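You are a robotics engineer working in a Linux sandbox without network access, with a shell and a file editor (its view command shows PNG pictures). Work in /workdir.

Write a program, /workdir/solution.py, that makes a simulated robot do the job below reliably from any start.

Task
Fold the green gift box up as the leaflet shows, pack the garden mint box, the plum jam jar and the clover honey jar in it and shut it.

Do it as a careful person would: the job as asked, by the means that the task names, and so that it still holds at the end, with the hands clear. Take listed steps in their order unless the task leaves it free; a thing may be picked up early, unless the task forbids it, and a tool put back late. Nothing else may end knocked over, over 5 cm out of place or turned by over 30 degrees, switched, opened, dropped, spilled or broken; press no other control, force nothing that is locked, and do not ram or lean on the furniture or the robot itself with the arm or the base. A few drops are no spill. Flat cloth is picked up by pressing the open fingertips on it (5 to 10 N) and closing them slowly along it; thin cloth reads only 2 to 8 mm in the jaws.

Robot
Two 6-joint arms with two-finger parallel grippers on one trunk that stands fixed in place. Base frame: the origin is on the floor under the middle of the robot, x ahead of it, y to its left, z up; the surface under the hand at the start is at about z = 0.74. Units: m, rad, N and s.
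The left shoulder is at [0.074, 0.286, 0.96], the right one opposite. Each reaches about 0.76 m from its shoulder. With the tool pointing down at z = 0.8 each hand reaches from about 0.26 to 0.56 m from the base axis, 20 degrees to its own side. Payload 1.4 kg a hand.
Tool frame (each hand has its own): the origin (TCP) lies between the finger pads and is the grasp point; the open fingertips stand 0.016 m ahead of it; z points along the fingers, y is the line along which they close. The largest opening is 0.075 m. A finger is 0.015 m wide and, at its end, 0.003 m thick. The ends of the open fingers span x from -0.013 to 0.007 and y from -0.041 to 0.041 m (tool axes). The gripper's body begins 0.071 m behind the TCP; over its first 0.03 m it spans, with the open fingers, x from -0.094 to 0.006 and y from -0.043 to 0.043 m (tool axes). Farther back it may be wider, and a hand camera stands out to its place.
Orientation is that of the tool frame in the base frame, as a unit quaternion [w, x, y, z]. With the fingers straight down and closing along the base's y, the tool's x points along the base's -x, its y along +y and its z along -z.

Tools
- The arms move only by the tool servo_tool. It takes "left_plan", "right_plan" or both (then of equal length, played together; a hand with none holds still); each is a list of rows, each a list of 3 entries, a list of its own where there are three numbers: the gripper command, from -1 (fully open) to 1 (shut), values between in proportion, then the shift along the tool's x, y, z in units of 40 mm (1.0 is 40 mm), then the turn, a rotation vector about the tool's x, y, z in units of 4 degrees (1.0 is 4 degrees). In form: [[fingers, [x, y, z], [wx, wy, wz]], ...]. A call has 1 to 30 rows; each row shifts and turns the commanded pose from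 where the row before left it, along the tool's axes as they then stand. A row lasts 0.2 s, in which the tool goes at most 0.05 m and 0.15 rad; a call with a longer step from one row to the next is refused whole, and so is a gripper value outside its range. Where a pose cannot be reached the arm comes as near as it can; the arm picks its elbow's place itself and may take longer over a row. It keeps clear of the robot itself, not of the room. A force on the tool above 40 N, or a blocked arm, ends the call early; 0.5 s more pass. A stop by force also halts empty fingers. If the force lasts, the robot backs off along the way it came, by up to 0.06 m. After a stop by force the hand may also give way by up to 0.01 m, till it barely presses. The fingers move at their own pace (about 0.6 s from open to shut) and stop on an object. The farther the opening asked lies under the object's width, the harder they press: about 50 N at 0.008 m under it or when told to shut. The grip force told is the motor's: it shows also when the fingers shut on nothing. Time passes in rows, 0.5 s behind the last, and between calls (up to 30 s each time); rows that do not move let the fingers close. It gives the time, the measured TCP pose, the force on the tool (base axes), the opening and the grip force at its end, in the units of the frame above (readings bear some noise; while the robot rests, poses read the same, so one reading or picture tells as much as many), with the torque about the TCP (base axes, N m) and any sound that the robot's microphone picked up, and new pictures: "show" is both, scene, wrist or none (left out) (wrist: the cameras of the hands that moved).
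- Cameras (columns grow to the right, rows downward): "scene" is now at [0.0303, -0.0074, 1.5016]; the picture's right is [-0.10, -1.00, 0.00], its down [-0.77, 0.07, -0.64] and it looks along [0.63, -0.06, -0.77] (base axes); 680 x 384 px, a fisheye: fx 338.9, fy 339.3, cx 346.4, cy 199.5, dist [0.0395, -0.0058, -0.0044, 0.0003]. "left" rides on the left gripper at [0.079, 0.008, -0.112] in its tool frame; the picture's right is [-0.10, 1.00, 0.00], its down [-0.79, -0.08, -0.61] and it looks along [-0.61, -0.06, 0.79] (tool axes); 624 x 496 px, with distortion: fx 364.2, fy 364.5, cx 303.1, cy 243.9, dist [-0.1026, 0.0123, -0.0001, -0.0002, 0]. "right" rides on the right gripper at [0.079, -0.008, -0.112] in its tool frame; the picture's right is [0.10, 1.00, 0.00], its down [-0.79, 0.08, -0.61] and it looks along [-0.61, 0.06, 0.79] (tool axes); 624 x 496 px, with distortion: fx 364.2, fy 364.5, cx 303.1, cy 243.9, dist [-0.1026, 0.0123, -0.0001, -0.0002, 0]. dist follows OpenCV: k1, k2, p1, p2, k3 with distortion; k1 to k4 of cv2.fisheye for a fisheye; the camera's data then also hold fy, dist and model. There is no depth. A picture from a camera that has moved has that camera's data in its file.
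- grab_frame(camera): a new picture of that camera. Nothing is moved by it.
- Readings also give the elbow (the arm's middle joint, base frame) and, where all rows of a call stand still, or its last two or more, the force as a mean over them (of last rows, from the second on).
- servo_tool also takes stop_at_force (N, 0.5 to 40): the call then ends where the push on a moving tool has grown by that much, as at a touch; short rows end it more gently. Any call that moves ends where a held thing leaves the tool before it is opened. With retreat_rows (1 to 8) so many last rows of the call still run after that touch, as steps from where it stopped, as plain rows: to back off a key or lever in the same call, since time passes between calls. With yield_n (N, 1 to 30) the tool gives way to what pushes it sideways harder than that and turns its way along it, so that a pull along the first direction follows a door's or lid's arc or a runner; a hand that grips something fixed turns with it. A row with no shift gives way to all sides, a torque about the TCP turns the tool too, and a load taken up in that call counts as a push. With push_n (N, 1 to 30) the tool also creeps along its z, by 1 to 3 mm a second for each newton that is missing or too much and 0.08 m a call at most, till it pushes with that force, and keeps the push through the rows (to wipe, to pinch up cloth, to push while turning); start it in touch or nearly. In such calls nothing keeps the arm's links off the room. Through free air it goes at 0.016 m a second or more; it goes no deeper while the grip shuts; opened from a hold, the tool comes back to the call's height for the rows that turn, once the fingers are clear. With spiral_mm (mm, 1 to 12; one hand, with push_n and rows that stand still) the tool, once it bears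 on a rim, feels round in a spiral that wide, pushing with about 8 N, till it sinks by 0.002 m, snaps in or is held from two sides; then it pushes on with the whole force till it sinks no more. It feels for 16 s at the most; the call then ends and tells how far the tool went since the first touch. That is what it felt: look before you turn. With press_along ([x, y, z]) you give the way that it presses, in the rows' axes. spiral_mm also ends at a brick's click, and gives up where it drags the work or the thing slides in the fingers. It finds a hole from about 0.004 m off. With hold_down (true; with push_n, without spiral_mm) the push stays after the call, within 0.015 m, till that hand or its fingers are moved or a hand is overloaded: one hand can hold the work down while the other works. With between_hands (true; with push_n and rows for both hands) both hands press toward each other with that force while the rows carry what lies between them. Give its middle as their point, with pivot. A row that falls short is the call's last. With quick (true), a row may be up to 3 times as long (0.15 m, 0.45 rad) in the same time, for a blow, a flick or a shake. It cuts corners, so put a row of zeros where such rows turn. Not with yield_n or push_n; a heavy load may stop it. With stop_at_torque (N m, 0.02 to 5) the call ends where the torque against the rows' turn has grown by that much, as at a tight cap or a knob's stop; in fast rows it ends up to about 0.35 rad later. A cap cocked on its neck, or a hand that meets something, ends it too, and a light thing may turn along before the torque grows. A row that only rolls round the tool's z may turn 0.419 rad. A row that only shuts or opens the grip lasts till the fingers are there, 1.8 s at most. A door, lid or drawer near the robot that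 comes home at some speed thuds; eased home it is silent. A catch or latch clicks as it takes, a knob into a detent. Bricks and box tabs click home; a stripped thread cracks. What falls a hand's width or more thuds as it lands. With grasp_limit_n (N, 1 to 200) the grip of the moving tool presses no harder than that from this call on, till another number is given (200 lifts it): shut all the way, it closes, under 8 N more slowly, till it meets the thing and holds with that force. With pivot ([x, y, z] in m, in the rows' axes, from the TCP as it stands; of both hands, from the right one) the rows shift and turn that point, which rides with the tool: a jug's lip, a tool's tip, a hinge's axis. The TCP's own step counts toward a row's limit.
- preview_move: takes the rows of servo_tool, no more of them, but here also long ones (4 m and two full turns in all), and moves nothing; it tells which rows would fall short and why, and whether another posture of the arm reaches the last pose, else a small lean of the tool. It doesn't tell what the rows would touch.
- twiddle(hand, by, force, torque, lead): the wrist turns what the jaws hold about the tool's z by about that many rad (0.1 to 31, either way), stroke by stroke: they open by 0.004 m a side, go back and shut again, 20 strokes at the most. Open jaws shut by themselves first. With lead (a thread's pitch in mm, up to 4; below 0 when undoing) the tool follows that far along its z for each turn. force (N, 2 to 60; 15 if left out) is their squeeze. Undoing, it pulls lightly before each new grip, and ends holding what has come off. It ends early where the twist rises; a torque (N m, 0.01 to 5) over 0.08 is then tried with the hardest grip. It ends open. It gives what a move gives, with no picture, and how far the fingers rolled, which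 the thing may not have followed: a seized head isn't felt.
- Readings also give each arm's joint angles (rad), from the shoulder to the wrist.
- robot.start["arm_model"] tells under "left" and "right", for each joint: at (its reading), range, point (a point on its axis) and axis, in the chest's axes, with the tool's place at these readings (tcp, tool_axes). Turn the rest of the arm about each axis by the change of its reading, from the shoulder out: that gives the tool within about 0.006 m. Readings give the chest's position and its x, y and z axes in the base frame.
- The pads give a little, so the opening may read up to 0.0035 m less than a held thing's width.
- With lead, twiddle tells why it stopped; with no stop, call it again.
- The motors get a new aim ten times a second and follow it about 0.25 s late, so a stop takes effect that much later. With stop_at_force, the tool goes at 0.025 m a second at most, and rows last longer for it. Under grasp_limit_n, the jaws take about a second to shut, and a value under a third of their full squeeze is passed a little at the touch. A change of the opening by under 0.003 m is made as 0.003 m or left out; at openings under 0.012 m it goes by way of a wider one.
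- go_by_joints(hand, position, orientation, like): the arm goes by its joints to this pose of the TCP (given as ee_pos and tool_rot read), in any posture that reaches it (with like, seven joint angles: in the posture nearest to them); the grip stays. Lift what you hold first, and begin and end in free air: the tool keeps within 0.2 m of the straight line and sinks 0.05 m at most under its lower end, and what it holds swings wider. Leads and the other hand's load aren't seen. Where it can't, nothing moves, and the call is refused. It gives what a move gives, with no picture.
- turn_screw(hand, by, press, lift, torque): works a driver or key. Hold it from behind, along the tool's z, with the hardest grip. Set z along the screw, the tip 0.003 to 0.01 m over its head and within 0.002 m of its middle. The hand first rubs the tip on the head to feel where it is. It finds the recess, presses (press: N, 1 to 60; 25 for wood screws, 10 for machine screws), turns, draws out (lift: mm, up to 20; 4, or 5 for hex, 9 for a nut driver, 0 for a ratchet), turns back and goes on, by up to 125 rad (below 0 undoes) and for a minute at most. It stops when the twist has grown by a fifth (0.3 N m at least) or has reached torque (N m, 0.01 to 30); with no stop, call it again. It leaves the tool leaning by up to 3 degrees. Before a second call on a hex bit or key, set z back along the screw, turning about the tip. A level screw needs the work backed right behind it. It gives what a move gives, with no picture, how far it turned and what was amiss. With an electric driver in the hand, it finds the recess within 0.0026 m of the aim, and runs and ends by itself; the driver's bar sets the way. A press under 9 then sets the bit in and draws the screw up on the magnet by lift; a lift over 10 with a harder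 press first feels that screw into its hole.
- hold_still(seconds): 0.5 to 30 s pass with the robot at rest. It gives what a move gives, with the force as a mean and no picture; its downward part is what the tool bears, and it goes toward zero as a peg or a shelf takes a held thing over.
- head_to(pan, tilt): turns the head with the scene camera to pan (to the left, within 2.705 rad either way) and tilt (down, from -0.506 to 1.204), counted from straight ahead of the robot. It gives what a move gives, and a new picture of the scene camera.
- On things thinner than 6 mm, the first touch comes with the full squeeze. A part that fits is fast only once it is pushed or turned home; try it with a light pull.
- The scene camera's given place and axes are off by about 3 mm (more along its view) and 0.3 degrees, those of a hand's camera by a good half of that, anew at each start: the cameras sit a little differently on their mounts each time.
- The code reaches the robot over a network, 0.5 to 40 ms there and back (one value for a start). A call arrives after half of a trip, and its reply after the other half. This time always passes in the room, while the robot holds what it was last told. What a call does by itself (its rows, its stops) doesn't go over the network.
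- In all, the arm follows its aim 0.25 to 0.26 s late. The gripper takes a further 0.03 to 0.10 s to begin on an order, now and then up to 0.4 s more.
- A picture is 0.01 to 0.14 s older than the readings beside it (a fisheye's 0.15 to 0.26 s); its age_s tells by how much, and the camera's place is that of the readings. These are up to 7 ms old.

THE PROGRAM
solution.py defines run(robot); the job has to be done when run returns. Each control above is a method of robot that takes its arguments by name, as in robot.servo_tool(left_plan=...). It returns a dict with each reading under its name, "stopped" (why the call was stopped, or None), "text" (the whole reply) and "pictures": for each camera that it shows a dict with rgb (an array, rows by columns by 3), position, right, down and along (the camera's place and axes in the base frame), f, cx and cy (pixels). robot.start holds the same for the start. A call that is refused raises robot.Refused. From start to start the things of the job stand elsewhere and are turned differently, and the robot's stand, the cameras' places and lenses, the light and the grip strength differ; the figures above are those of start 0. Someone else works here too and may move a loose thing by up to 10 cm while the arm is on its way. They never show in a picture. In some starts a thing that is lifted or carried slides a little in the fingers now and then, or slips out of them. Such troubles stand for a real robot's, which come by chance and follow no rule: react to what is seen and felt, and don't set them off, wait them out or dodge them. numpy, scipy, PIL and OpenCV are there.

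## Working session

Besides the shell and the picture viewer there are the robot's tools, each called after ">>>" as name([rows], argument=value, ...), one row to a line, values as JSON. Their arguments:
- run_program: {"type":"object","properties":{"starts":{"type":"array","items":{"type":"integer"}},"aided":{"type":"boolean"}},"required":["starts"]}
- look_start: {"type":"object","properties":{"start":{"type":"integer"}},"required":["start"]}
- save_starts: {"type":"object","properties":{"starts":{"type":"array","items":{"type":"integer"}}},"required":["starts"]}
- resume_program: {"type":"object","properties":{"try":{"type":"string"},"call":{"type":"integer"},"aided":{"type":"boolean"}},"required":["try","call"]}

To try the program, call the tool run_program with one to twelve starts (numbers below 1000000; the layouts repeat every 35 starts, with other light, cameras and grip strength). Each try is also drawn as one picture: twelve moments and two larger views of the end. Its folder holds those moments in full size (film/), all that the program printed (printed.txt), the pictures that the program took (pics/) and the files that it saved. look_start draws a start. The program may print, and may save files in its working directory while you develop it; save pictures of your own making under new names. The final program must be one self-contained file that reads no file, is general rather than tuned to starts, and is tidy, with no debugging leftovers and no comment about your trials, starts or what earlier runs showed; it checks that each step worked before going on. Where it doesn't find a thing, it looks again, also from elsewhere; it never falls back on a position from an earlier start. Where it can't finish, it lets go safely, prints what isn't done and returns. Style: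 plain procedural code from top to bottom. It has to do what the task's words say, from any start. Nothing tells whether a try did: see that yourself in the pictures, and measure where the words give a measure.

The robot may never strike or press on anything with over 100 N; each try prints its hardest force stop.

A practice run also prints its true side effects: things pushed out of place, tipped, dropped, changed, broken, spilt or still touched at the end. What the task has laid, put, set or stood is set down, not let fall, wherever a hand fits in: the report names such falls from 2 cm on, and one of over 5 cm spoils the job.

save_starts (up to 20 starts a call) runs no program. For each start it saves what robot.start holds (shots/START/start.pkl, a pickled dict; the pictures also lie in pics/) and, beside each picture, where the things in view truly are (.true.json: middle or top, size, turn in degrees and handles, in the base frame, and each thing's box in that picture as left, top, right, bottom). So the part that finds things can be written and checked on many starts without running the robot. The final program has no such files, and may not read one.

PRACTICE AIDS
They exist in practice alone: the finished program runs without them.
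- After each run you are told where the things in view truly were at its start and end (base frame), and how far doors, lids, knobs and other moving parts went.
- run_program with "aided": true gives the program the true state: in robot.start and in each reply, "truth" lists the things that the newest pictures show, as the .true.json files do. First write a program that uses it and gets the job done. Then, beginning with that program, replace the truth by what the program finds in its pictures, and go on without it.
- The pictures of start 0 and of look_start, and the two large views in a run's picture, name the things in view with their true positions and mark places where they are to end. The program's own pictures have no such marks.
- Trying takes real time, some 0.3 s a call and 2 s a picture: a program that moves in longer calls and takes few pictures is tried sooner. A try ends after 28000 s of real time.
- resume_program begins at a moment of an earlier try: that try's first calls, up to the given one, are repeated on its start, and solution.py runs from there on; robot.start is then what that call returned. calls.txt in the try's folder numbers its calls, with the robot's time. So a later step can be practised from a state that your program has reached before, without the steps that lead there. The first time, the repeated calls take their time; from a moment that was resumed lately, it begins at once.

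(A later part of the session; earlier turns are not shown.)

```bash
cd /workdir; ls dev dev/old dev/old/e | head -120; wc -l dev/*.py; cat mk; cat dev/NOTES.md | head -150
```

```text
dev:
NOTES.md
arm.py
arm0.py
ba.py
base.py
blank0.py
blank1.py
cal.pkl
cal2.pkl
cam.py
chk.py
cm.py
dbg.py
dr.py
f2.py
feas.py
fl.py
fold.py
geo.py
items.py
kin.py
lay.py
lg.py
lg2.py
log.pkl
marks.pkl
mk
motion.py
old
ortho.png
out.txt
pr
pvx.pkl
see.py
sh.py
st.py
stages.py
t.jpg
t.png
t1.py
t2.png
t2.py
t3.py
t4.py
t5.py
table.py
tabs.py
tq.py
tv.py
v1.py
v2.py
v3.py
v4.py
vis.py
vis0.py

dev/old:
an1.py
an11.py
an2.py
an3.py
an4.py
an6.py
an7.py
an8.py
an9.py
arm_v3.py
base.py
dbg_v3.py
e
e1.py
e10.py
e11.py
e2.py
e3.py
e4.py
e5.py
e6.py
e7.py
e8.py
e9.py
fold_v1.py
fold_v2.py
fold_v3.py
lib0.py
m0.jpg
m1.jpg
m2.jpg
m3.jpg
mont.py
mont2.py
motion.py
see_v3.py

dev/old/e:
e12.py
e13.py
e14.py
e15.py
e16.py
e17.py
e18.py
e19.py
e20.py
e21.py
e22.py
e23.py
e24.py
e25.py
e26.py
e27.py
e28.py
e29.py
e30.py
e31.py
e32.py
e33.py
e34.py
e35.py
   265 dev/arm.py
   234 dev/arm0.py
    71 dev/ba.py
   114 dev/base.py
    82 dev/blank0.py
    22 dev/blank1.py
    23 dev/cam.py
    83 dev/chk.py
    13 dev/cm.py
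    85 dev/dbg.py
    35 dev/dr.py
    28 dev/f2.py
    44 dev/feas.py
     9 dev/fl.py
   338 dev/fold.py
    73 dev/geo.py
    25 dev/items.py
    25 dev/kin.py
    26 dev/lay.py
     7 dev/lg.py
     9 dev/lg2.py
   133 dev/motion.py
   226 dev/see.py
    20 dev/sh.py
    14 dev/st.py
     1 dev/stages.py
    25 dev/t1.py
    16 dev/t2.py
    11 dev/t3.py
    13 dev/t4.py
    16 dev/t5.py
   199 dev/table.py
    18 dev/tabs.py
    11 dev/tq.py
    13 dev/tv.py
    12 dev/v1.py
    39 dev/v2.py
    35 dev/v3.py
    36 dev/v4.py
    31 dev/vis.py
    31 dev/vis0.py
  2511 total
```

```bash
cd /workdir; cat dev/arm.py
```

```text
import re
import numpy as np
import cv2
from scipy.spatial.transform import Rotation

# ---------------------------------------------------------------- geometry

def turn(axis, degrees):
    return Rotation.from_rotvec(np.radians(degrees) * np.array(axis, float)).as_matrix()
def from_vector(v):
    return cv2.Rodrigues(np.asarray(v, float))[0]
def to_vector(R):
    return Rotation.from_matrix(R).as_rotvec()
def rx(a):
    return np.array([[1, 0, 0], [0, np.cos(a), -np.sin(a)], [0, np.sin(a), np.cos(a)]])
def ry(a):
    return np.array([[np.cos(a), 0, np.sin(a)], [0, 1, 0], [-np.sin(a), 0, np.cos(a)]])
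def rz(a):
    return np.array([[np.cos(a), -np.sin(a), 0], [np.sin(a), np.cos(a), 0], [0, 0, 1]])
def cos(degrees):
    return np.cos(np.radians(degrees))
def sin(degrees):
    return np.sin(np.radians(degrees))
def vec(*v):
    return np.array(v, float)

# ---------------------------------------------------------------- arms
SIDE = {'left': 1, 'right': -1}
Q_LOW = vec(-2.58, -1.535, 0.035, -1.535, -1.535, -2.059)
Q_HIGH = vec(2.58, 2.059, 3.054, 1.535, 1.535, 2.059)
STIFFNESS = vec(80, 80, 80, 20, 10, 10)
FLANGE = vec(0.044, 0, 0.1663)
TIP = vec(0, 0, 0.016)
HULL = np.array([(x, y * s, z) for x, y, z in ((7, 41, 0), (-94, 43, -76), (95, 18, -120), (95, 18, -150), (-74, 20, -215), (-14, 20, -215)) for s in (1, -1)]) / 1000
TABLE = 0.74
UP, NONE = vec(0, 0, 1), vec(0, 0, 0)
S = {}

def shoulder(h):
    return vec(0.06, 0.3 * SIDE[h], 0.96)
def frames(h, q):
    R = rz(q[0])
    points, axes = [shoulder(h)], [R[:, 2]]
    p = points[0] + R @ [0.02, 0, 0]
    for j, link in ((1, [0, 0, 0.264]), (2, [-0.06, 0, 0.245]), (3, [0, 0, 0.074])):
        points.append(p); axes.append(R[:, 1])
        R = R @ ry(q[j]); p = p + R @ link
    points += [p, p]
    axes.append(R[:, 0]); R = R @ rx(q[4]); axes.append(R[:, 2])
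    return np.array(points), np.array(axes), R @ rz(q[5])
def fk(h, q):
    points, _, R = frames(h, q)
    return points[5] + R @ FLANGE, R
def ik(h, p, R):
    w = p - R @ FLANGE - shoulder(h)
    q1 = np.arctan2(w[1], w[0])
    M = rz(-q1) @ R
    phi = np.arctan2(M[0, 2], M[2, 2]) % (2 * np.pi)
    r, z = np.hypot(w[0], w[1]) - 0.02 - 0.074 * np.sin(phi), w[2] - 0.074 * np.cos(phi)
    a, b = 0.264, np.hypot(0.06, 0.245)
    c = (r * r + z * z - a * a - b * b) / (2 * a * b)
    e = np.arccos(np.clip(c, -1, 1))
    q2 = np.arctan2(r, z) - np.arctan2(b * np.sin(e), a + b * np.cos(e))
    q3 = e + np.arctan2(0.06, 0.245)
    q = vec(q1, q2, q3, phi - q2 - q3, np.arcsin(np.clip(-M[1, 2], -1, 1)), np.arctan2(M[1, 0], M[1, 1]))
    return q, min(np.min(q - Q_LOW), np.min(Q_HIGH - q), (1 - c) * 3)
def gravity(h, q):
    P, A, R = frames(h, q)
    centres = np.array([(P[1] + P[2]) / 2, (P[2] + P[3]) / 2, (P[3] + P[5]) / 2, P[5], P[5] + R @ [0.005, 0, 0.09]])
    weights = vec(1.47, 0.98, 0.47, 0.4, 0.55) * 9.81
    torque = np.zeros(6)
    for j in range(1, 6):
        d = weights[j - 1:] @ (centres[j - 1:] - P[j])
        torque[j] = d[0] * A[j, 1] - d[1] * A[j, 0]
    return torque
def joint_error(h, q):
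    offset, sag, play = KNOWN[SLOT[h]][12:].reshape(3, 6)
    g = gravity(h, q)
    return offset + sag * g + play * np.tanh(g / 0.1)
def true_pose(h, q):
    shift, twist = KNOWN[SLOT[h]][6:12].reshape(2, 3)
    p, R = fk(h, q + joint_error(h, q))
    Q = from_vector(twist)
    return Q @ (p - shoulder(h)) + shoulder(h) + shift, Q @ R
def reading_for(h, p, R):
    shift, twist = KNOWN[SLOT[h]][6:12].reshape(2, 3)
    Q = from_vector(twist)
    q, margin = ik(h, Q.T @ (p - shoulder(h) - shift) + shoulder(h), Q.T @ R)
    q = q - joint_error(h, q)
    return q, min(margin + 0.03, np.min(q - Q_LOW), np.min(Q_HIGH - q))
def friction(h, q):
    g = gravity(h, q)[1]
    return vec(0.55, 0.6 + 0.18 * abs(g), 1.39, 0.43, 0.19, 0.16) / STIFFNESS, vec(0, -0.04 * g, -0.19, 0, 0, 0) / STIFFNESS
def read(reply):
    for h in SIDE:
        a, s = reply[h + '_joint angles'], -SIDE[h]
        S[h]['q'] = vec(s * a[0], a[1], a[3], a[4], s * (a[5] - np.pi / 2), s * a[6])
        S[h]['force'] = vec(*reply.get(h + '_mean force', reply[h + '_wrist_force']))
        S[h]['width'] = reply[h + '_width'] * 1000
        S[h]['grip'] = reply[h + '_gripper_force']
    S['reply'], S['last'] = reply, reply['text']
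    return reply

# ---------------------------------------------------------------- poses in the box's frame (mm)
def box_frame():
    return vec(KNOWN[0], KNOWN[1], TABLE), rz(KNOWN[2])
def world(p):
    origin, Q = box_frame()
    return origin + np.asarray(p, float) @ Q.T / 1000
def local(p):
    origin, Q = box_frame()
    return (np.asarray(p) - origin) @ Q * 1000
def hand(camera, toward=0, lean=0):
    """fingers down, the camera toward one azimuth, then leaned over toward another"""
    return turn([-sin(toward), cos(toward), 0], lean) @ rz(np.radians(camera)) @ np.diag([1.0, -1, -1])
def pose(p, R, width=None, force=(0, 0, 0)):
    Q = box_frame()[1]
    return world(p), Q @ R, width, Q @ vec(*force)
def tip(h):
    p, R = true_pose(h, S[h]['q'])
    return p + R @ TIP, R
def target(h, p, R):
    q, margin = reading_for(h, p - R @ TIP, R)
    if margin < -0.08:
        raise RuntimeError('a place is out of the %s arm\'s reach' % h)
    return np.clip(q, Q_LOW, Q_HIGH)
def easiest(h, choices):
    """of several lists of poses, the one that keeps the arm farthest from its limits and from the trunk"""
    def ease(p, R, *_):
        return min(reading_for(h, p - R @ TIP, R)[1], 0.1 + 4 * (np.min(p[0] + HULL @ R[0]) - 0.195), 0.1 + 4 * (p[0] - 0.24), 0.16)
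    return max(choices, key=lambda keys: min(ease(*key) for key in keys))

def as_plan(h, rows):
    poses = [fk(h, q) for q in [S[h]['command'], *(q for q, _ in rows)]]
    return [[float(np.clip(1 - width / 37.5, -1, 1)), (R.T @ (p2 - p) / 0.04).tolist(), (to_vector(R.T @ R2) / np.radians(4)).tolist()]
            for (p, R), (p2, R2), (_, width) in zip(poses, poses[1:], rows)]
def clear_of_trunk(h, rows):
    """shifts the rows that would meet the robot's own body a little outward"""
    for _ in range(6):
        poses = [fk(h, q) for q, _ in rows]
        if min(np.min(p[0] + HULL @ R[0]) for p, R in poses[:30]) > 0.235:
            break
        text = S['robot'].preview_move(**{h + '_plan': as_plan(h, rows[:30])})['text']
        if "robot's body" not in text:
            break
        short = [int(number) - 1 for number in re.search(r'short: rows? ([\d, ]+)', text).group(1).split(',')]
        shifted = [S[h]['command']] + [ik(h, p + [0.005 * (i in short), 0, 0], R)[0] for i, (p, R) in enumerate(poses)]
        rows = [row for a, b, (_, width) in zip(shifted, shifted[1:], rows) for row in steps(h, a, b, width)]
    return rows
def send(plans, **options):
    """plays the rows (joint command and opening) of one hand or both"""
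    plans = {h: clear_of_trunk(h, rows) for h, rows in plans.items()}
    n = max(len(rows) for rows in plans.values())
    plans = {h: rows + rows[-1:] * (n - len(rows)) for h, rows in plans.items()}
    last = {h: (S[h]['command'], S[h]['opening']) for h in SIDE}
    call = {h + '_plan': as_plan(h, rows[:30]) for h, rows in plans.items()}
    for h, rows in plans.items():
        S[h]['command'], S[h]['opening'] = rows[:30][-1]
    reply = read(S['robot'].servo_tool(**call, **options))
    if reply['stopped'] or 'out of reach' in reply['text']:
        for h in SIDE:
            S[h]['command'] = S[h]['q']
        if 'left the tool' not in str(reply['stopped']):
            raise RuntimeError(str(reply['stopped']) + ' '.join(l for l in reply['text'].split('\n') if 'reach' in l))
        done = min(n - 1, int(re.search(r'row (\d+)', reply['stopped']).group(1)))
        rest = {h: plans[h][done:] if h in plans else [last[h]] for h in SIDE}
        send({h: steps(h, S[h]['q'], *rest[h][0]) + rest[h][1:] for h in SIDE})
    elif n > 30:
        send({h: rows[30:] for h, rows in plans.items()}, **options)
def steps(h, q0, q1, width):
    """rows that take the command from q0 to q1, none longer than a row may be"""
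    n = 1
    while True:
        qs = [q0 + (q1 - q0) * i / n for i in range(n + 1)]
        ps = [fk(h, q) for q in qs]
        over = max(max(np.linalg.norm(a[0] - b[0]) / 0.047, np.linalg.norm(to_vector(a[1].T @ b[1])) / 0.143) for a, b in zip(ps, ps[1:]))
        if over <= 1:
            return [(q, width) for q in qs[1:]]
        n = int(np.ceil(n * over))
def command_for(h, point, force):
    """the joint command that holds the present target against friction and gives this push"""
    arm = S[h]
    P, A, R = frames(h, arm['target'])
    point = point + R @ arm.get('contact', np.zeros(3))
    dead, bias = friction(h, arm['target'])
    lead = arm['way'] * dead + bias + arm['trim']
    return np.clip(arm['target'] + lead + np.cross(A, point - P) @ force / STIFFNESS, Q_LOW, Q_HIGH)
def row_counts(h, keys, speed):
    counts = []
    for a, b in zip([S[h]['aim'], *keys], keys):
        turned = np.linalg.norm(to_vector(a[1].T @ b[1]))
        counts.append(int(np.ceil(max(1, np.linalg.norm(b[0] - a[0]) * 5000 / speed, turned / min(0.11, speed / 800), np.linalg.norm(b[3] - a[3]) / 5))))
    return counts
def plan(h, keys, counts):
    arm = S[h]
    p0, R0, w0, F0 = arm['aim']
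    command, at, rows = arm['command'], arm['q'].copy(), []
    for (p, R, w, F), n in zip(keys, counts):
        w = w0 if w is None else w
        v = to_vector(R0.T @ R)
        for t in np.arange(1, n + 1) / n:
            point, force = p0 + (p - p0) * t, F0 + (F - F0) * t
            q = target(h, point, R0 @ from_vector(v * t))
            if force.any():
                arm['way'], at = np.tanh((q - arm['target']) / 0.004), q
                arm['trim'] = arm['trim'] * 0.8
            else:
                moves = np.abs(q - at) > 0.002
                way = np.where(moves, np.sign(q - at), arm['way'])
                arm['trim'] = np.where(way == arm['way'], arm['trim'] * 0.9, 0)
                arm['way'], at = way, np.where(moves, q, at)
            arm['target'] = q
            new = command_for(h, point, force)
            rows += steps(h, command, new, w if w == 0 else w0 + (w - w0) * t)
            command = new
        p0, R0, w0, F0 = p, R, w, F
    arm['aim'] = p0, R0, w0, F0
    return rows
def move(h, keys, speed=120, rest=1, **options):
    rows = plan(h, keys, row_counts(h, keys, speed))
    send({h: rows + rows[-1:] * rest}, **options)
def move_both(left, right, speed=120, rest=1, **options):
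    """both hands move, and pass their poses together"""
    counts = np.maximum(row_counts('left', left, speed), row_counts('right', right, speed))
    plans = {'left': plan('left', left, counts), 'right': plan('right', right, counts)}
    send({h: rows + rows[-1:] * rest for h, rows in plans.items()}, **options)
def travel(h, key):
    arm = S[h]
    p, R, w, F = key
    w = arm['opening'] if w is None else w
    q = target(h, p, R)
    arm.update(aim=(p, R, w, F), target=q, way=np.sign(q - arm['q']), trim=np.zeros(6))
    rows = steps(h, arm['command'], command_for(h, p, F), w)
    send({h: rows + rows[-1:]})
def settle(h, within=1.5, tries=3):
    arm = S[h]
    for _ in range(tries):
        if np.linalg.norm(tip(h)[0] - arm['aim'][0]) * 1000 < within or np.linalg.norm(arm['force']) > 20:
            return
        error = arm['target'] - arm['q']
        way = np.where(np.abs(error) > 0.0015, np.sign(error), arm['way'])
        arm['trim'] = np.clip(np.where(way * arm['way'] > 0, arm['trim'] + error, 0), -0.06, 0.06)
        arm['way'] = way
        rows = steps(h, arm['command'], command_for(h, arm['aim'][0], arm['aim'][3]), arm['opening'])
        send({h: rows + rows[-1:]})
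def bear(h, newtons):
    """a hand that is in touch presses down till its reading shows that force; gives the push that it took"""
    p, R, w, F = S[h]['aim']
    for _ in range(4):
        missing = newtons - S[h]['force'][2]
        if abs(missing) < 2.5:
            break
        F = F - [0, 0, np.clip(missing, -12, 14)]
        move(h, [(p, R, w, F)], rest=2)
    return -F[2]
def wait(seconds):
    read(S['robot'].hold_still(seconds=seconds))
def begin(robot):
    S.update(robot=robot, left={}, right={}, bent=set())
    read(robot.start)
    for h in SIDE:
        picture, (w, *xyz) = robot.start['pictures'][h], robot.start[h + '_tool_rot']
        R = Rotation.from_quat([*xyz, w]).as_matrix()
        S[h]['eye'] = R.T @ (picture['position'] - vec(*robot.start[h + '_ee_pos'])), R.T @ np.c_[picture['right'], picture['down'], picture['along']]
        S[h].update(command=S[h]['q'], target=S[h]['q'], opening=75, way=np.zeros(6), trim=np.zeros(6), aim=(*tip(h), 75, np.zeros(3)))
```

```bash
cd /workdir; cat dev/vis.py dev/see.py
```

```text
# ---------------------------------------------------------------- the box (mm: x right, y toward the lid)
CARD = 3.0
def mirrored(half):
    return half + [(-x, y) for x, y in half[::-1]]
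# name: parent, a point of the crease, azimuth in which the panel lies from it, outline in the flat blank
PANELS = {'base': (None, (0, 0), 0, mirrored([(98.3, -59), (98.3, 59)])),
          'front': ('base', (0, -59), -90, mirrored([(10, -121.6), (94.9, -121.6), (94.9, -59)])),
          'back': ('base', (0, 59), 90, mirrored([(94.9, 59), (94.9, 122)])),
          'lid': ('back', (0, 122), 90, mirrored([(87.1, 122), (87.1, 236.4)])),
          'tuck': ('lid', (0, 236.4), 90, mirrored([(82.5, 236.4), (81.6, 277), (75.3, 287), (64, 292.7)]))}
for side, s in SIDE.items():
    EAR = [(94.9, 63), (146, 64), (149.4, 68), (149.4, 103.7), (125, 117.3), (94.9, 120.7)]
    for name, parent, crease, outline in (
            ('front ear', 'front', 94.9, [(x, -y) for x, y in EAR]),
            ('back ear', 'back', 94.9, EAR),
            ('outer', 'base', 98.3, [(98.3, -60.5), (161.3, -60.5), (161.3, 60.5), (98.3, 60.5)]),
            ('top', side + ' outer', 161.3, [(161.3, -56.4), (168.2, -56.4), (168.2, 56.4), (161.3, 56.4)]),
            ('inner', side + ' top', 168.2, [(168.2, -56.4), (228.5, -53), (228.5, 53), (168.2, 56.4)]),
            ('wing', 'lid', 87.1, [(87.1, 123.4), (105.7, 131), (118.3, 141.5), (131.7, 158.5), (140.5, 174), (140.4, 210.5), (87.1, 230)])):
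        PANELS[side + ' ' + name] = (parent, (-s * crease, 0), 90 + 90 * s, [(-s * x, y) for x, y in outline])

def folded(angles):
    """for each panel the turn and shift that take it from the flat blank to its place"""
    placed = {'base': (np.eye(3), np.zeros(3))}
    for name, (parent, crease, out, _) in PANELS.items():
        if parent:
            R, t = placed[parent]
            F, c = turn([sin(out), -cos(out), 0], angles.get(name, 0)), vec(*crease, CARD / 2)
            placed[name] = R @ F, t + R @ (c - F @ c)
    return placed

# ---------------------------------------------------------------- seeing the box
NAMES = list(PANELS)
def blank_map():
    """the number of the panel at each millimetre of the flat blank, -1 beside it"""
    image = np.full((600, 600), -1, np.int16)
    for i, name in enumerate(NAMES):
        cv2.fillPoly(image, [np.int32((np.array(PANELS[name][3]) + [300, 200]) * 16)], i, shift=4)
    return image
BLANK = blank_map()
def panel_at(xy):
    i = np.clip(np.rint(xy + [300, 200]), 0, 599).astype(int)
    return BLANK[i[..., 1], i[..., 0]]
def blank_edges():
    """points along the panels' edges: the panel, the place, the outward normal, and whether the edge is cut"""
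    rows = []
    for i, name in enumerate(NAMES):
        outline = np.array(PANELS[name][3], float)
        for a, b in zip(outline, np.roll(outline, -1, 0)):
            length = np.linalg.norm(b - a)
            out = vec(b[1] - a[1], a[0] - b[0]) / length
            out *= np.sign(out @ (a - outline.mean(0)))
            for s in np.arange(3 + (length - 6) % 6 / 2, length - 2.9, 6):
                p = a + (b - a) * s / length
                tab = abs(p[0]) > 225 and 17 < abs(p[1]) < 45
                if not tab and np.hypot(p[0], p[1] + 121.6) > 13:
                    rows.append([i, *p, CARD / 2, *out, 0, panel_at(p + 1.2 * out) < 0])
    rows = np.array(rows)
    return rows[:, 0].astype(int), rows[:, 1:4], rows[:, 4:7], rows[:, 7] > 0
EDGE_PANEL, EDGE_POINT, EDGE_OUT, EDGE_CUT = blank_edges()
def carried_by(name):
    return {name} | (carried_by(PANELS[name][0]) if PANELS[name][0] else set())
CARRIES = np.array([[crease in carried_by(name) for crease in NAMES[1:]] for name in NAMES])

# what is estimated: the box's x, y and turn, its crease angles, then for each camera the errors of its mount and of the arm under it
BOX = 2 + len(NAMES)
SLOT = {'scene': slice(BOX, BOX + 6), 'left': slice(BOX + 6, BOX + 36), 'right': slice(BOX + 36, BOX + 66)}
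ARM_DOUBT = np.r_[[0.002] * 3, [0.003] * 3, [0.007] * 3, [0.01] * 3, [0.035] * 6, 0.001, 0.002, 0.002, 0.006, 0.01, 0.005, 0.001, 0.001, 0.001, 0.002, 0.003, 0.005]
DOUBT = np.diag(np.r_[[0.02] * 3, [0.002] * (BOX - 3), [0.003] * 3, [0.005] * 3, ARM_DOUBT, ARM_DOUBT] ** 2)
KNOWN = np.zeros(len(DOUBT))
def angle(name):
    return np.degrees(KNOWN[2 + NAMES.index(name)])
def panels_in_room():
    origin, Q = box_frame()
    placed = folded({name: angle(name) for name in NAMES[1:]})
    return np.array([Q @ placed[name][0] for name in NAMES]), np.array([origin + Q @ placed[name][1] / 1000 for name in NAMES])
def wooden(red, green, blue):
    brown = (red - blue > 0.28) & (green - red < -0.07)
    return brown & (green > np.percentile(np.r_[green[brown], 5], 75) - 0.7)
def snap(camera):
    return as_view(camera, S['robot'].grab_frame(camera=camera)['pictures'][camera])
def as_view(camera, picture):
    """a picture with its greenness and the look of wood at each pixel"""
    view = dict(picture, camera=camera, slip=np.zeros(6), axes=np.c_[picture['right'], picture['down'], picture['along']])
    red, green, blue = np.log(cv2.GaussianBlur(picture['rgb'].astype(np.float32), (0, 0), 0.7) + 8).transpose(2, 0, 1)
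    view['green'], view['wood'] = green - red, np.float32(wooden(red, green, blue))
    if camera in SIDE:
        offset, turned = S[camera]['eye']
        R = view['axes'] @ turned.T
        view['q'] = ik(camera, picture['position'] - R @ offset, R)[0]
    return view
def camera_pose(view):
    """the camera's true place and axes, and how they shift and turn with each of its errors"""
    h, errors = view['camera'], KNOWN[SLOT[view['camera']]]
    if h in SIDE:
        p, R = true_pose(h, view['q'])
        C, A = p + R @ S[h]['eye'][0], R @ S[h]['eye'][1]
    else:
        C, A = vec(*view['position']), view['axes']
    C, A = C + A @ errors[:3] + view['slip'][:3], from_vector(view['slip'][3:]) @ A @ from_vector(errors[3:6])
    moves = [np.c_[A.T, np.zeros((3, 3))], np.c_[np.zeros((3, 3)), A.T]]
    if h in SIDE:
        points, axes, _ = frames(h, view['q'] + joint_error(h, view['q']))
        joints, g = np.c_[np.cross(axes, C - points), axes], gravity(h, view['q'])[:, None]
        moves += [np.eye(3, 6), np.c_[np.cross(np.eye(3), C - shoulder(h)), np.eye(3)], joints, joints * g, joints * np.tanh(g / 0.1)]
    return C, A, np.vstack(moves)
def project(view, q):
    """the pixels of points that are given in the camera's axes"""
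    k, r = view['dist'], np.hypot(q[..., 0], q[..., 1]) + 1e-9
    t = np.arctan2(r, q[..., 2])
    if view['model'] == 'fisheye':
        scale = t * np.polyval([*k[3::-1], 1], t * t) / r
    else:
        t = np.tan(np.minimum(t, 1.05))
        scale = t * np.polyval([k[4], k[1], k[0], 1], t * t) / r
    return np.stack([view['f'] * q[..., 0] * scale + view['cx'], view['fy'] * q[..., 1] * scale + view['cy']], -1)
def pick(image, pixels):
    pixels = np.float32(pixels)
    return cv2.remap(image, pixels[..., 0], pixels[..., 1], cv2.INTER_LINEAR)
def first_hit(C, P, turns, shifts, spared):
    """how far from the camera the rays toward these points meet the card, as a share of the points' distance"""
    start, way = np.einsum('kj,kji->ki', C - shifts, turns) * 1000, (P - C) @ turns * 1000
    share = (CARD / 2 - start[:, None, 2]) / (way[..., 2] + 1e-9)
    number = np.arange(len(NAMES))[:, None]
    hit = (panel_at(start[:, None, :2] + share[..., None] * way[..., :2]) == number) & (share > 0) & (number != spared)
    return np.where(hit, share, np.inf).min(0)
def match_edges(view, reach, turns, shifts, chosen):
    """seeks the card's edges within so many pixels of where they should be; gives points, panels, gradients, offsets and how many are belied"""
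    C, A, _ = camera_pose(view)
    panel, R = EDGE_PANEL[chosen], turns[EDGE_PANEL[chosen]]
    P = np.einsum('nij,nj->ni', R, EDGE_POINT[chosen] / 1000) + shifts[panel]
    out = np.einsum('nij,nj->ni', R, EDGE_OUT[chosen])
    distance = np.linalg.norm(P - C, axis=1)
    ray, face = (P - C) / distance[:, None], R[:, :, 2]
    face = -face * np.sign((face * ray).sum(1))[:, None]
    side = np.cross(np.cross(face, out), ray)
    side *= (np.sign((side * out).sum(1)) / (np.linalg.norm(side, axis=1) + 1e-9))[:, None]
    band = -(face * side).sum(1) * CARD / 1000
    rim = P + np.where(EDGE_CUT[chosen, None], face, side) * CARD / 2000
    pixel = project(view, (rim - C) @ A)
    normal = project(view, (rim + side * 0.001 - C) @ A) - pixel
    gain = np.linalg.norm(normal, axis=1) * 1000 + 1e-6
    band = np.where(EDGE_CUT[chosen], np.maximum(band, 0), 0) * gain
    seen = ((pixel > 4) & (pixel < np.array(view['green'].shape[::-1]) - 5)).all(1) & (distance > 0.06) & (gain > 200)
    seen &= first_hit(C, P, turns, shifts, panel) > 1 - 0.004 / distance
    backed = np.isfinite(first_hit(C, rim + side * ((band + 3) / gain)[:, None], turns, shifts, -1))
    seen &= np.isfinite(first_hit(C, rim - side * (2.5 / gain)[:, None], turns, shifts, -1)) & (~backed | (band > 0.9))
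    if not seen.any():
        return np.zeros((0, 3)), panel[:0], np.zeros((0, 3)), np.zeros(0), 0
    P, panel, pixel, normal, side, gain, band, backed = (a[seen] for a in (P, panel, pixel, normal, side, gain, band, backed))
    stride = np.where(backed, np.maximum(0.5, band / 6), 0.5)[:, None]
    n = int(2 * reach) + 1
    offsets = np.arange(-n - 12, n + 13) * stride
    line = pixel[:, None] + (offsets + (backed * band / 2)[:, None])[..., None] * (normal * 1000 / gain[:, None])[:, None]
    green, wood = pick(view['green'], line), pick(view['wood'], line)
    def at(profile, k):
        return profile[:, 12 + k:profile.shape[1] - 12 + k]
    def strength(k):
        return np.where(backed[:, None], np.minimum(at(green, k - 7), at(green, k + 7)) - at(green, k), at(green, k - 2) - at(green, k + 2))
    before, here, after = strength(-1), strength(0), strength(1)
    beyond = np.where(backed[:, None], at(green, 7) > 0.15, np.maximum(at(wood, 6), at(wood, 12) * (band > 2)[:, None]) > 0.5)
    found = (here > 0.1) & (here >= before) & (here > after) & (at(green, -6) > 0.15) & beyond & (np.abs(at(offsets, 0)) <= reach)
    exact = at(offsets, 0) + stride * (before - after) / (2 * np.minimum(before + after - 2 * here, -1e-6))
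    best = np.where(found, np.abs(exact) - 2 * here, np.inf).argmin(1)
    offset, ok = exact[np.arange(len(P)), best], found.any(1)
    belied = ~ok & ((wood[:, n + 6] > 0.5) | (green[:, n + 9:n + 19].min(1) > 0.2))
    return P[ok], panel[ok], (side * gain[:, None])[ok], offset[ok], belied.sum()
def fit(views, reaches, prior, free=len(KNOWN)):
    """moves the estimate till the card's edges lie on those in the pictures; gives its new doubt and the number of edges that agree"""
    weight = np.linalg.inv(DOUBT[:free, :free])
    for reach in reaches:
        turns, shifts = panels_in_room()
        parents = [NAMES.index(PANELS[name][0]) for name in NAMES[1:]]
        hinges = np.array([turns[k] @ vec(*PANELS[name][1], CARD / 2) / 1000 + shifts[k] for k, name in zip(parents, NAMES[1:])])
        axes = np.array([turns[k] @ vec(sin(PANELS[name][2]), -cos(PANELS[name][2]), 0) for k, name in zip(parents, NAMES[1:])])
        H, b, own, agree = weight.copy(), weight @ (prior - KNOWN)[:free], [], 0
        for view in views:
            P, panel, g, offset, view['belied'] = match_edges(view, reach, turns, shifts, EDGE_PANEL >= 0)
            C, _, moves = camera_pose(view)
            J, K = np.zeros((len(P), len(KNOWN))), -np.c_[g, np.cross(P - C, g)]
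            J[:, :2], J[:, 2] = g[:, :2], np.cross(P - shifts[0], g)[:, 2]
            J[:, 3:BOX] = (np.cross(axes, P[:, None] - hinges) * g[:, None]).sum(2) * CARRIES[panel]
            J[:, SLOT[view['camera']]] = K @ moves.T
            w = 0.5 / (1 + (offset / max(0.8, reach / 3)) ** 2) / max(1, reach / 4)
            J, loose = J[:, :free], np.diag(1 / np.repeat((0.0007, 0.0025) if view['camera'] in SIDE else (0.0003, 0.0005), 3) ** 2)
            U, V, c = np.linalg.inv(K.T * w @ K + loose), K.T * w @ J, K.T * w @ offset - loose @ view['slip']
            H += J.T * w @ J - V.T @ U @ V
            b += J.T * w @ offset - V.T @ U @ c
            own.append((U, V, c))
            view['agree'] = (np.abs(offset) < 1.2).sum()
            agree += view['agree']
        step = np.linalg.solve(H, b)
        KNOWN[:free] += step
        for view, (U, V, c) in zip(views, own):
            view['slip'] += U @ (c - V @ step)
    return np.linalg.inv(H), agree
def search_box(views, span, step, turn_span, turn_step):
    """tries the box all around the present estimate and keeps the pose that covers most green and least wood"""
    flat = np.mgrid[-230:231:23, -115:300:23].reshape(2, -1).T
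    panel = panel_at(flat)
    flat, panel = np.c_[flat, np.full(len(flat), CARD)][panel >= 0], panel[panel >= 0]
    turns, shifts = panels_in_room()
    P = np.einsum('nij,nj->ni', turns[panel], flat / 1000) + shifts[panel] - shifts[0]
    grid = np.mgrid[-span:span + 1e-6:step, -span:span + 1e-6:step, 0:1].reshape(3, -1).T
    yaws = np.radians(np.arange(-turn_span, turn_span + 0.1, turn_step))
    score = np.zeros((len(yaws), len(grid))) - 20 * np.linalg.norm(grid, axis=1) - np.abs(yaws)[:, None]
    for view in views:
        C, A, _ = camera_pose(view)
        evidence = np.float32(view['green'] > 0.15) - view['wood']
        for i, yaw in enumerate(yaws):
            score[i] += pick(evidence, project(view, (grid[:, None] + P @ rz(yaw).T + shifts[0] - C) @ A)).sum(1)
    i, k = np.unravel_index(score.argmax(), score.shape)
    KNOWN[:3] += [*grid[k, :2], yaws[i]]
    return score.max() / len(P)
def search_crease(views, name, low, high):
    """tries a crease at all angles of this range and keeps the one whose edges agree best"""
    i, likely = NAMES.index(name), angle(name)
    chosen, scores = CARRIES[EDGE_PANEL, i - 1], {}
    for degrees in np.arange(low, high + 1, 3):
        KNOWN[2 + i] = np.radians(degrees)
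        turns, shifts = panels_in_room()
        scores[degrees] = -0.03 * abs(degrees - likely)
        for view in views:
            offset, belied = match_edges(view, 4, turns, shifts, chosen)[3:]
            scores[degrees] += np.exp(-(offset / 2.5) ** 2).sum() - 0.5 * belied
    best = max(scores, key=scores.get)
    KNOWN[2 + i] = np.radians(best)
    return scores[best]
def loosen(creases):
    """from now on the box and these creases may lie otherwise than believed; gives the belief"""
    DOUBT[:BOX] = DOUBT[:, :BOX] = 0
    DOUBT[:BOX, :BOX] = np.diag(np.r_[0.01, 0.01, 0.1, np.radians([creases.get(name, 0.1) for name in NAMES[1:]])] ** 2)
    return KNOWN.copy()
def look(*hands, expect={}):
    """finds the box anew, and measures the creases that have been worked; expect holds their likely angles"""
    views = [snap(camera) for camera in ('scene', *hands)]
    ranges = {name: (min(angle(name), likely) - 12, max(angle(name), likely) + 24) for name, likely in expect.items()}
    believe(expect)
    belief = loosen({name: 20 if name in expect else 2 for name in [*S['bent'], *expect]})
    for span, step, turn_span, turn_step in ((0.02, 0.005, 9, 3), (0.13, 0.013, 48, 6)):
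        KNOWN[:] = belief
        search_box(views, span, step, turn_span, turn_step)
        prior = np.r_[KNOWN[:3], belief[3:]]
        fit(views, (12, 8, 5, 3), prior, BOX)
        for name in expect:
            search_crease(views, name, *ranges[name])
            prior[2 + NAMES.index(name)] = KNOWN[2 + NAMES.index(name)]
        agree = fit(views, (4, 3, 2, 2), prior, BOX)[1]
        if agree > 40 + 2 * sum(view['belied'] for view in views):
            S['bent'] |= set(expect)
            return views
    KNOWN[:] = belief
    raise RuntimeError('the box is not seen as expected')
def believe(angles):
    for name, degrees in angles.items():
        KNOWN[2 + NAMES.index(name)] = np.radians(degrees)
```

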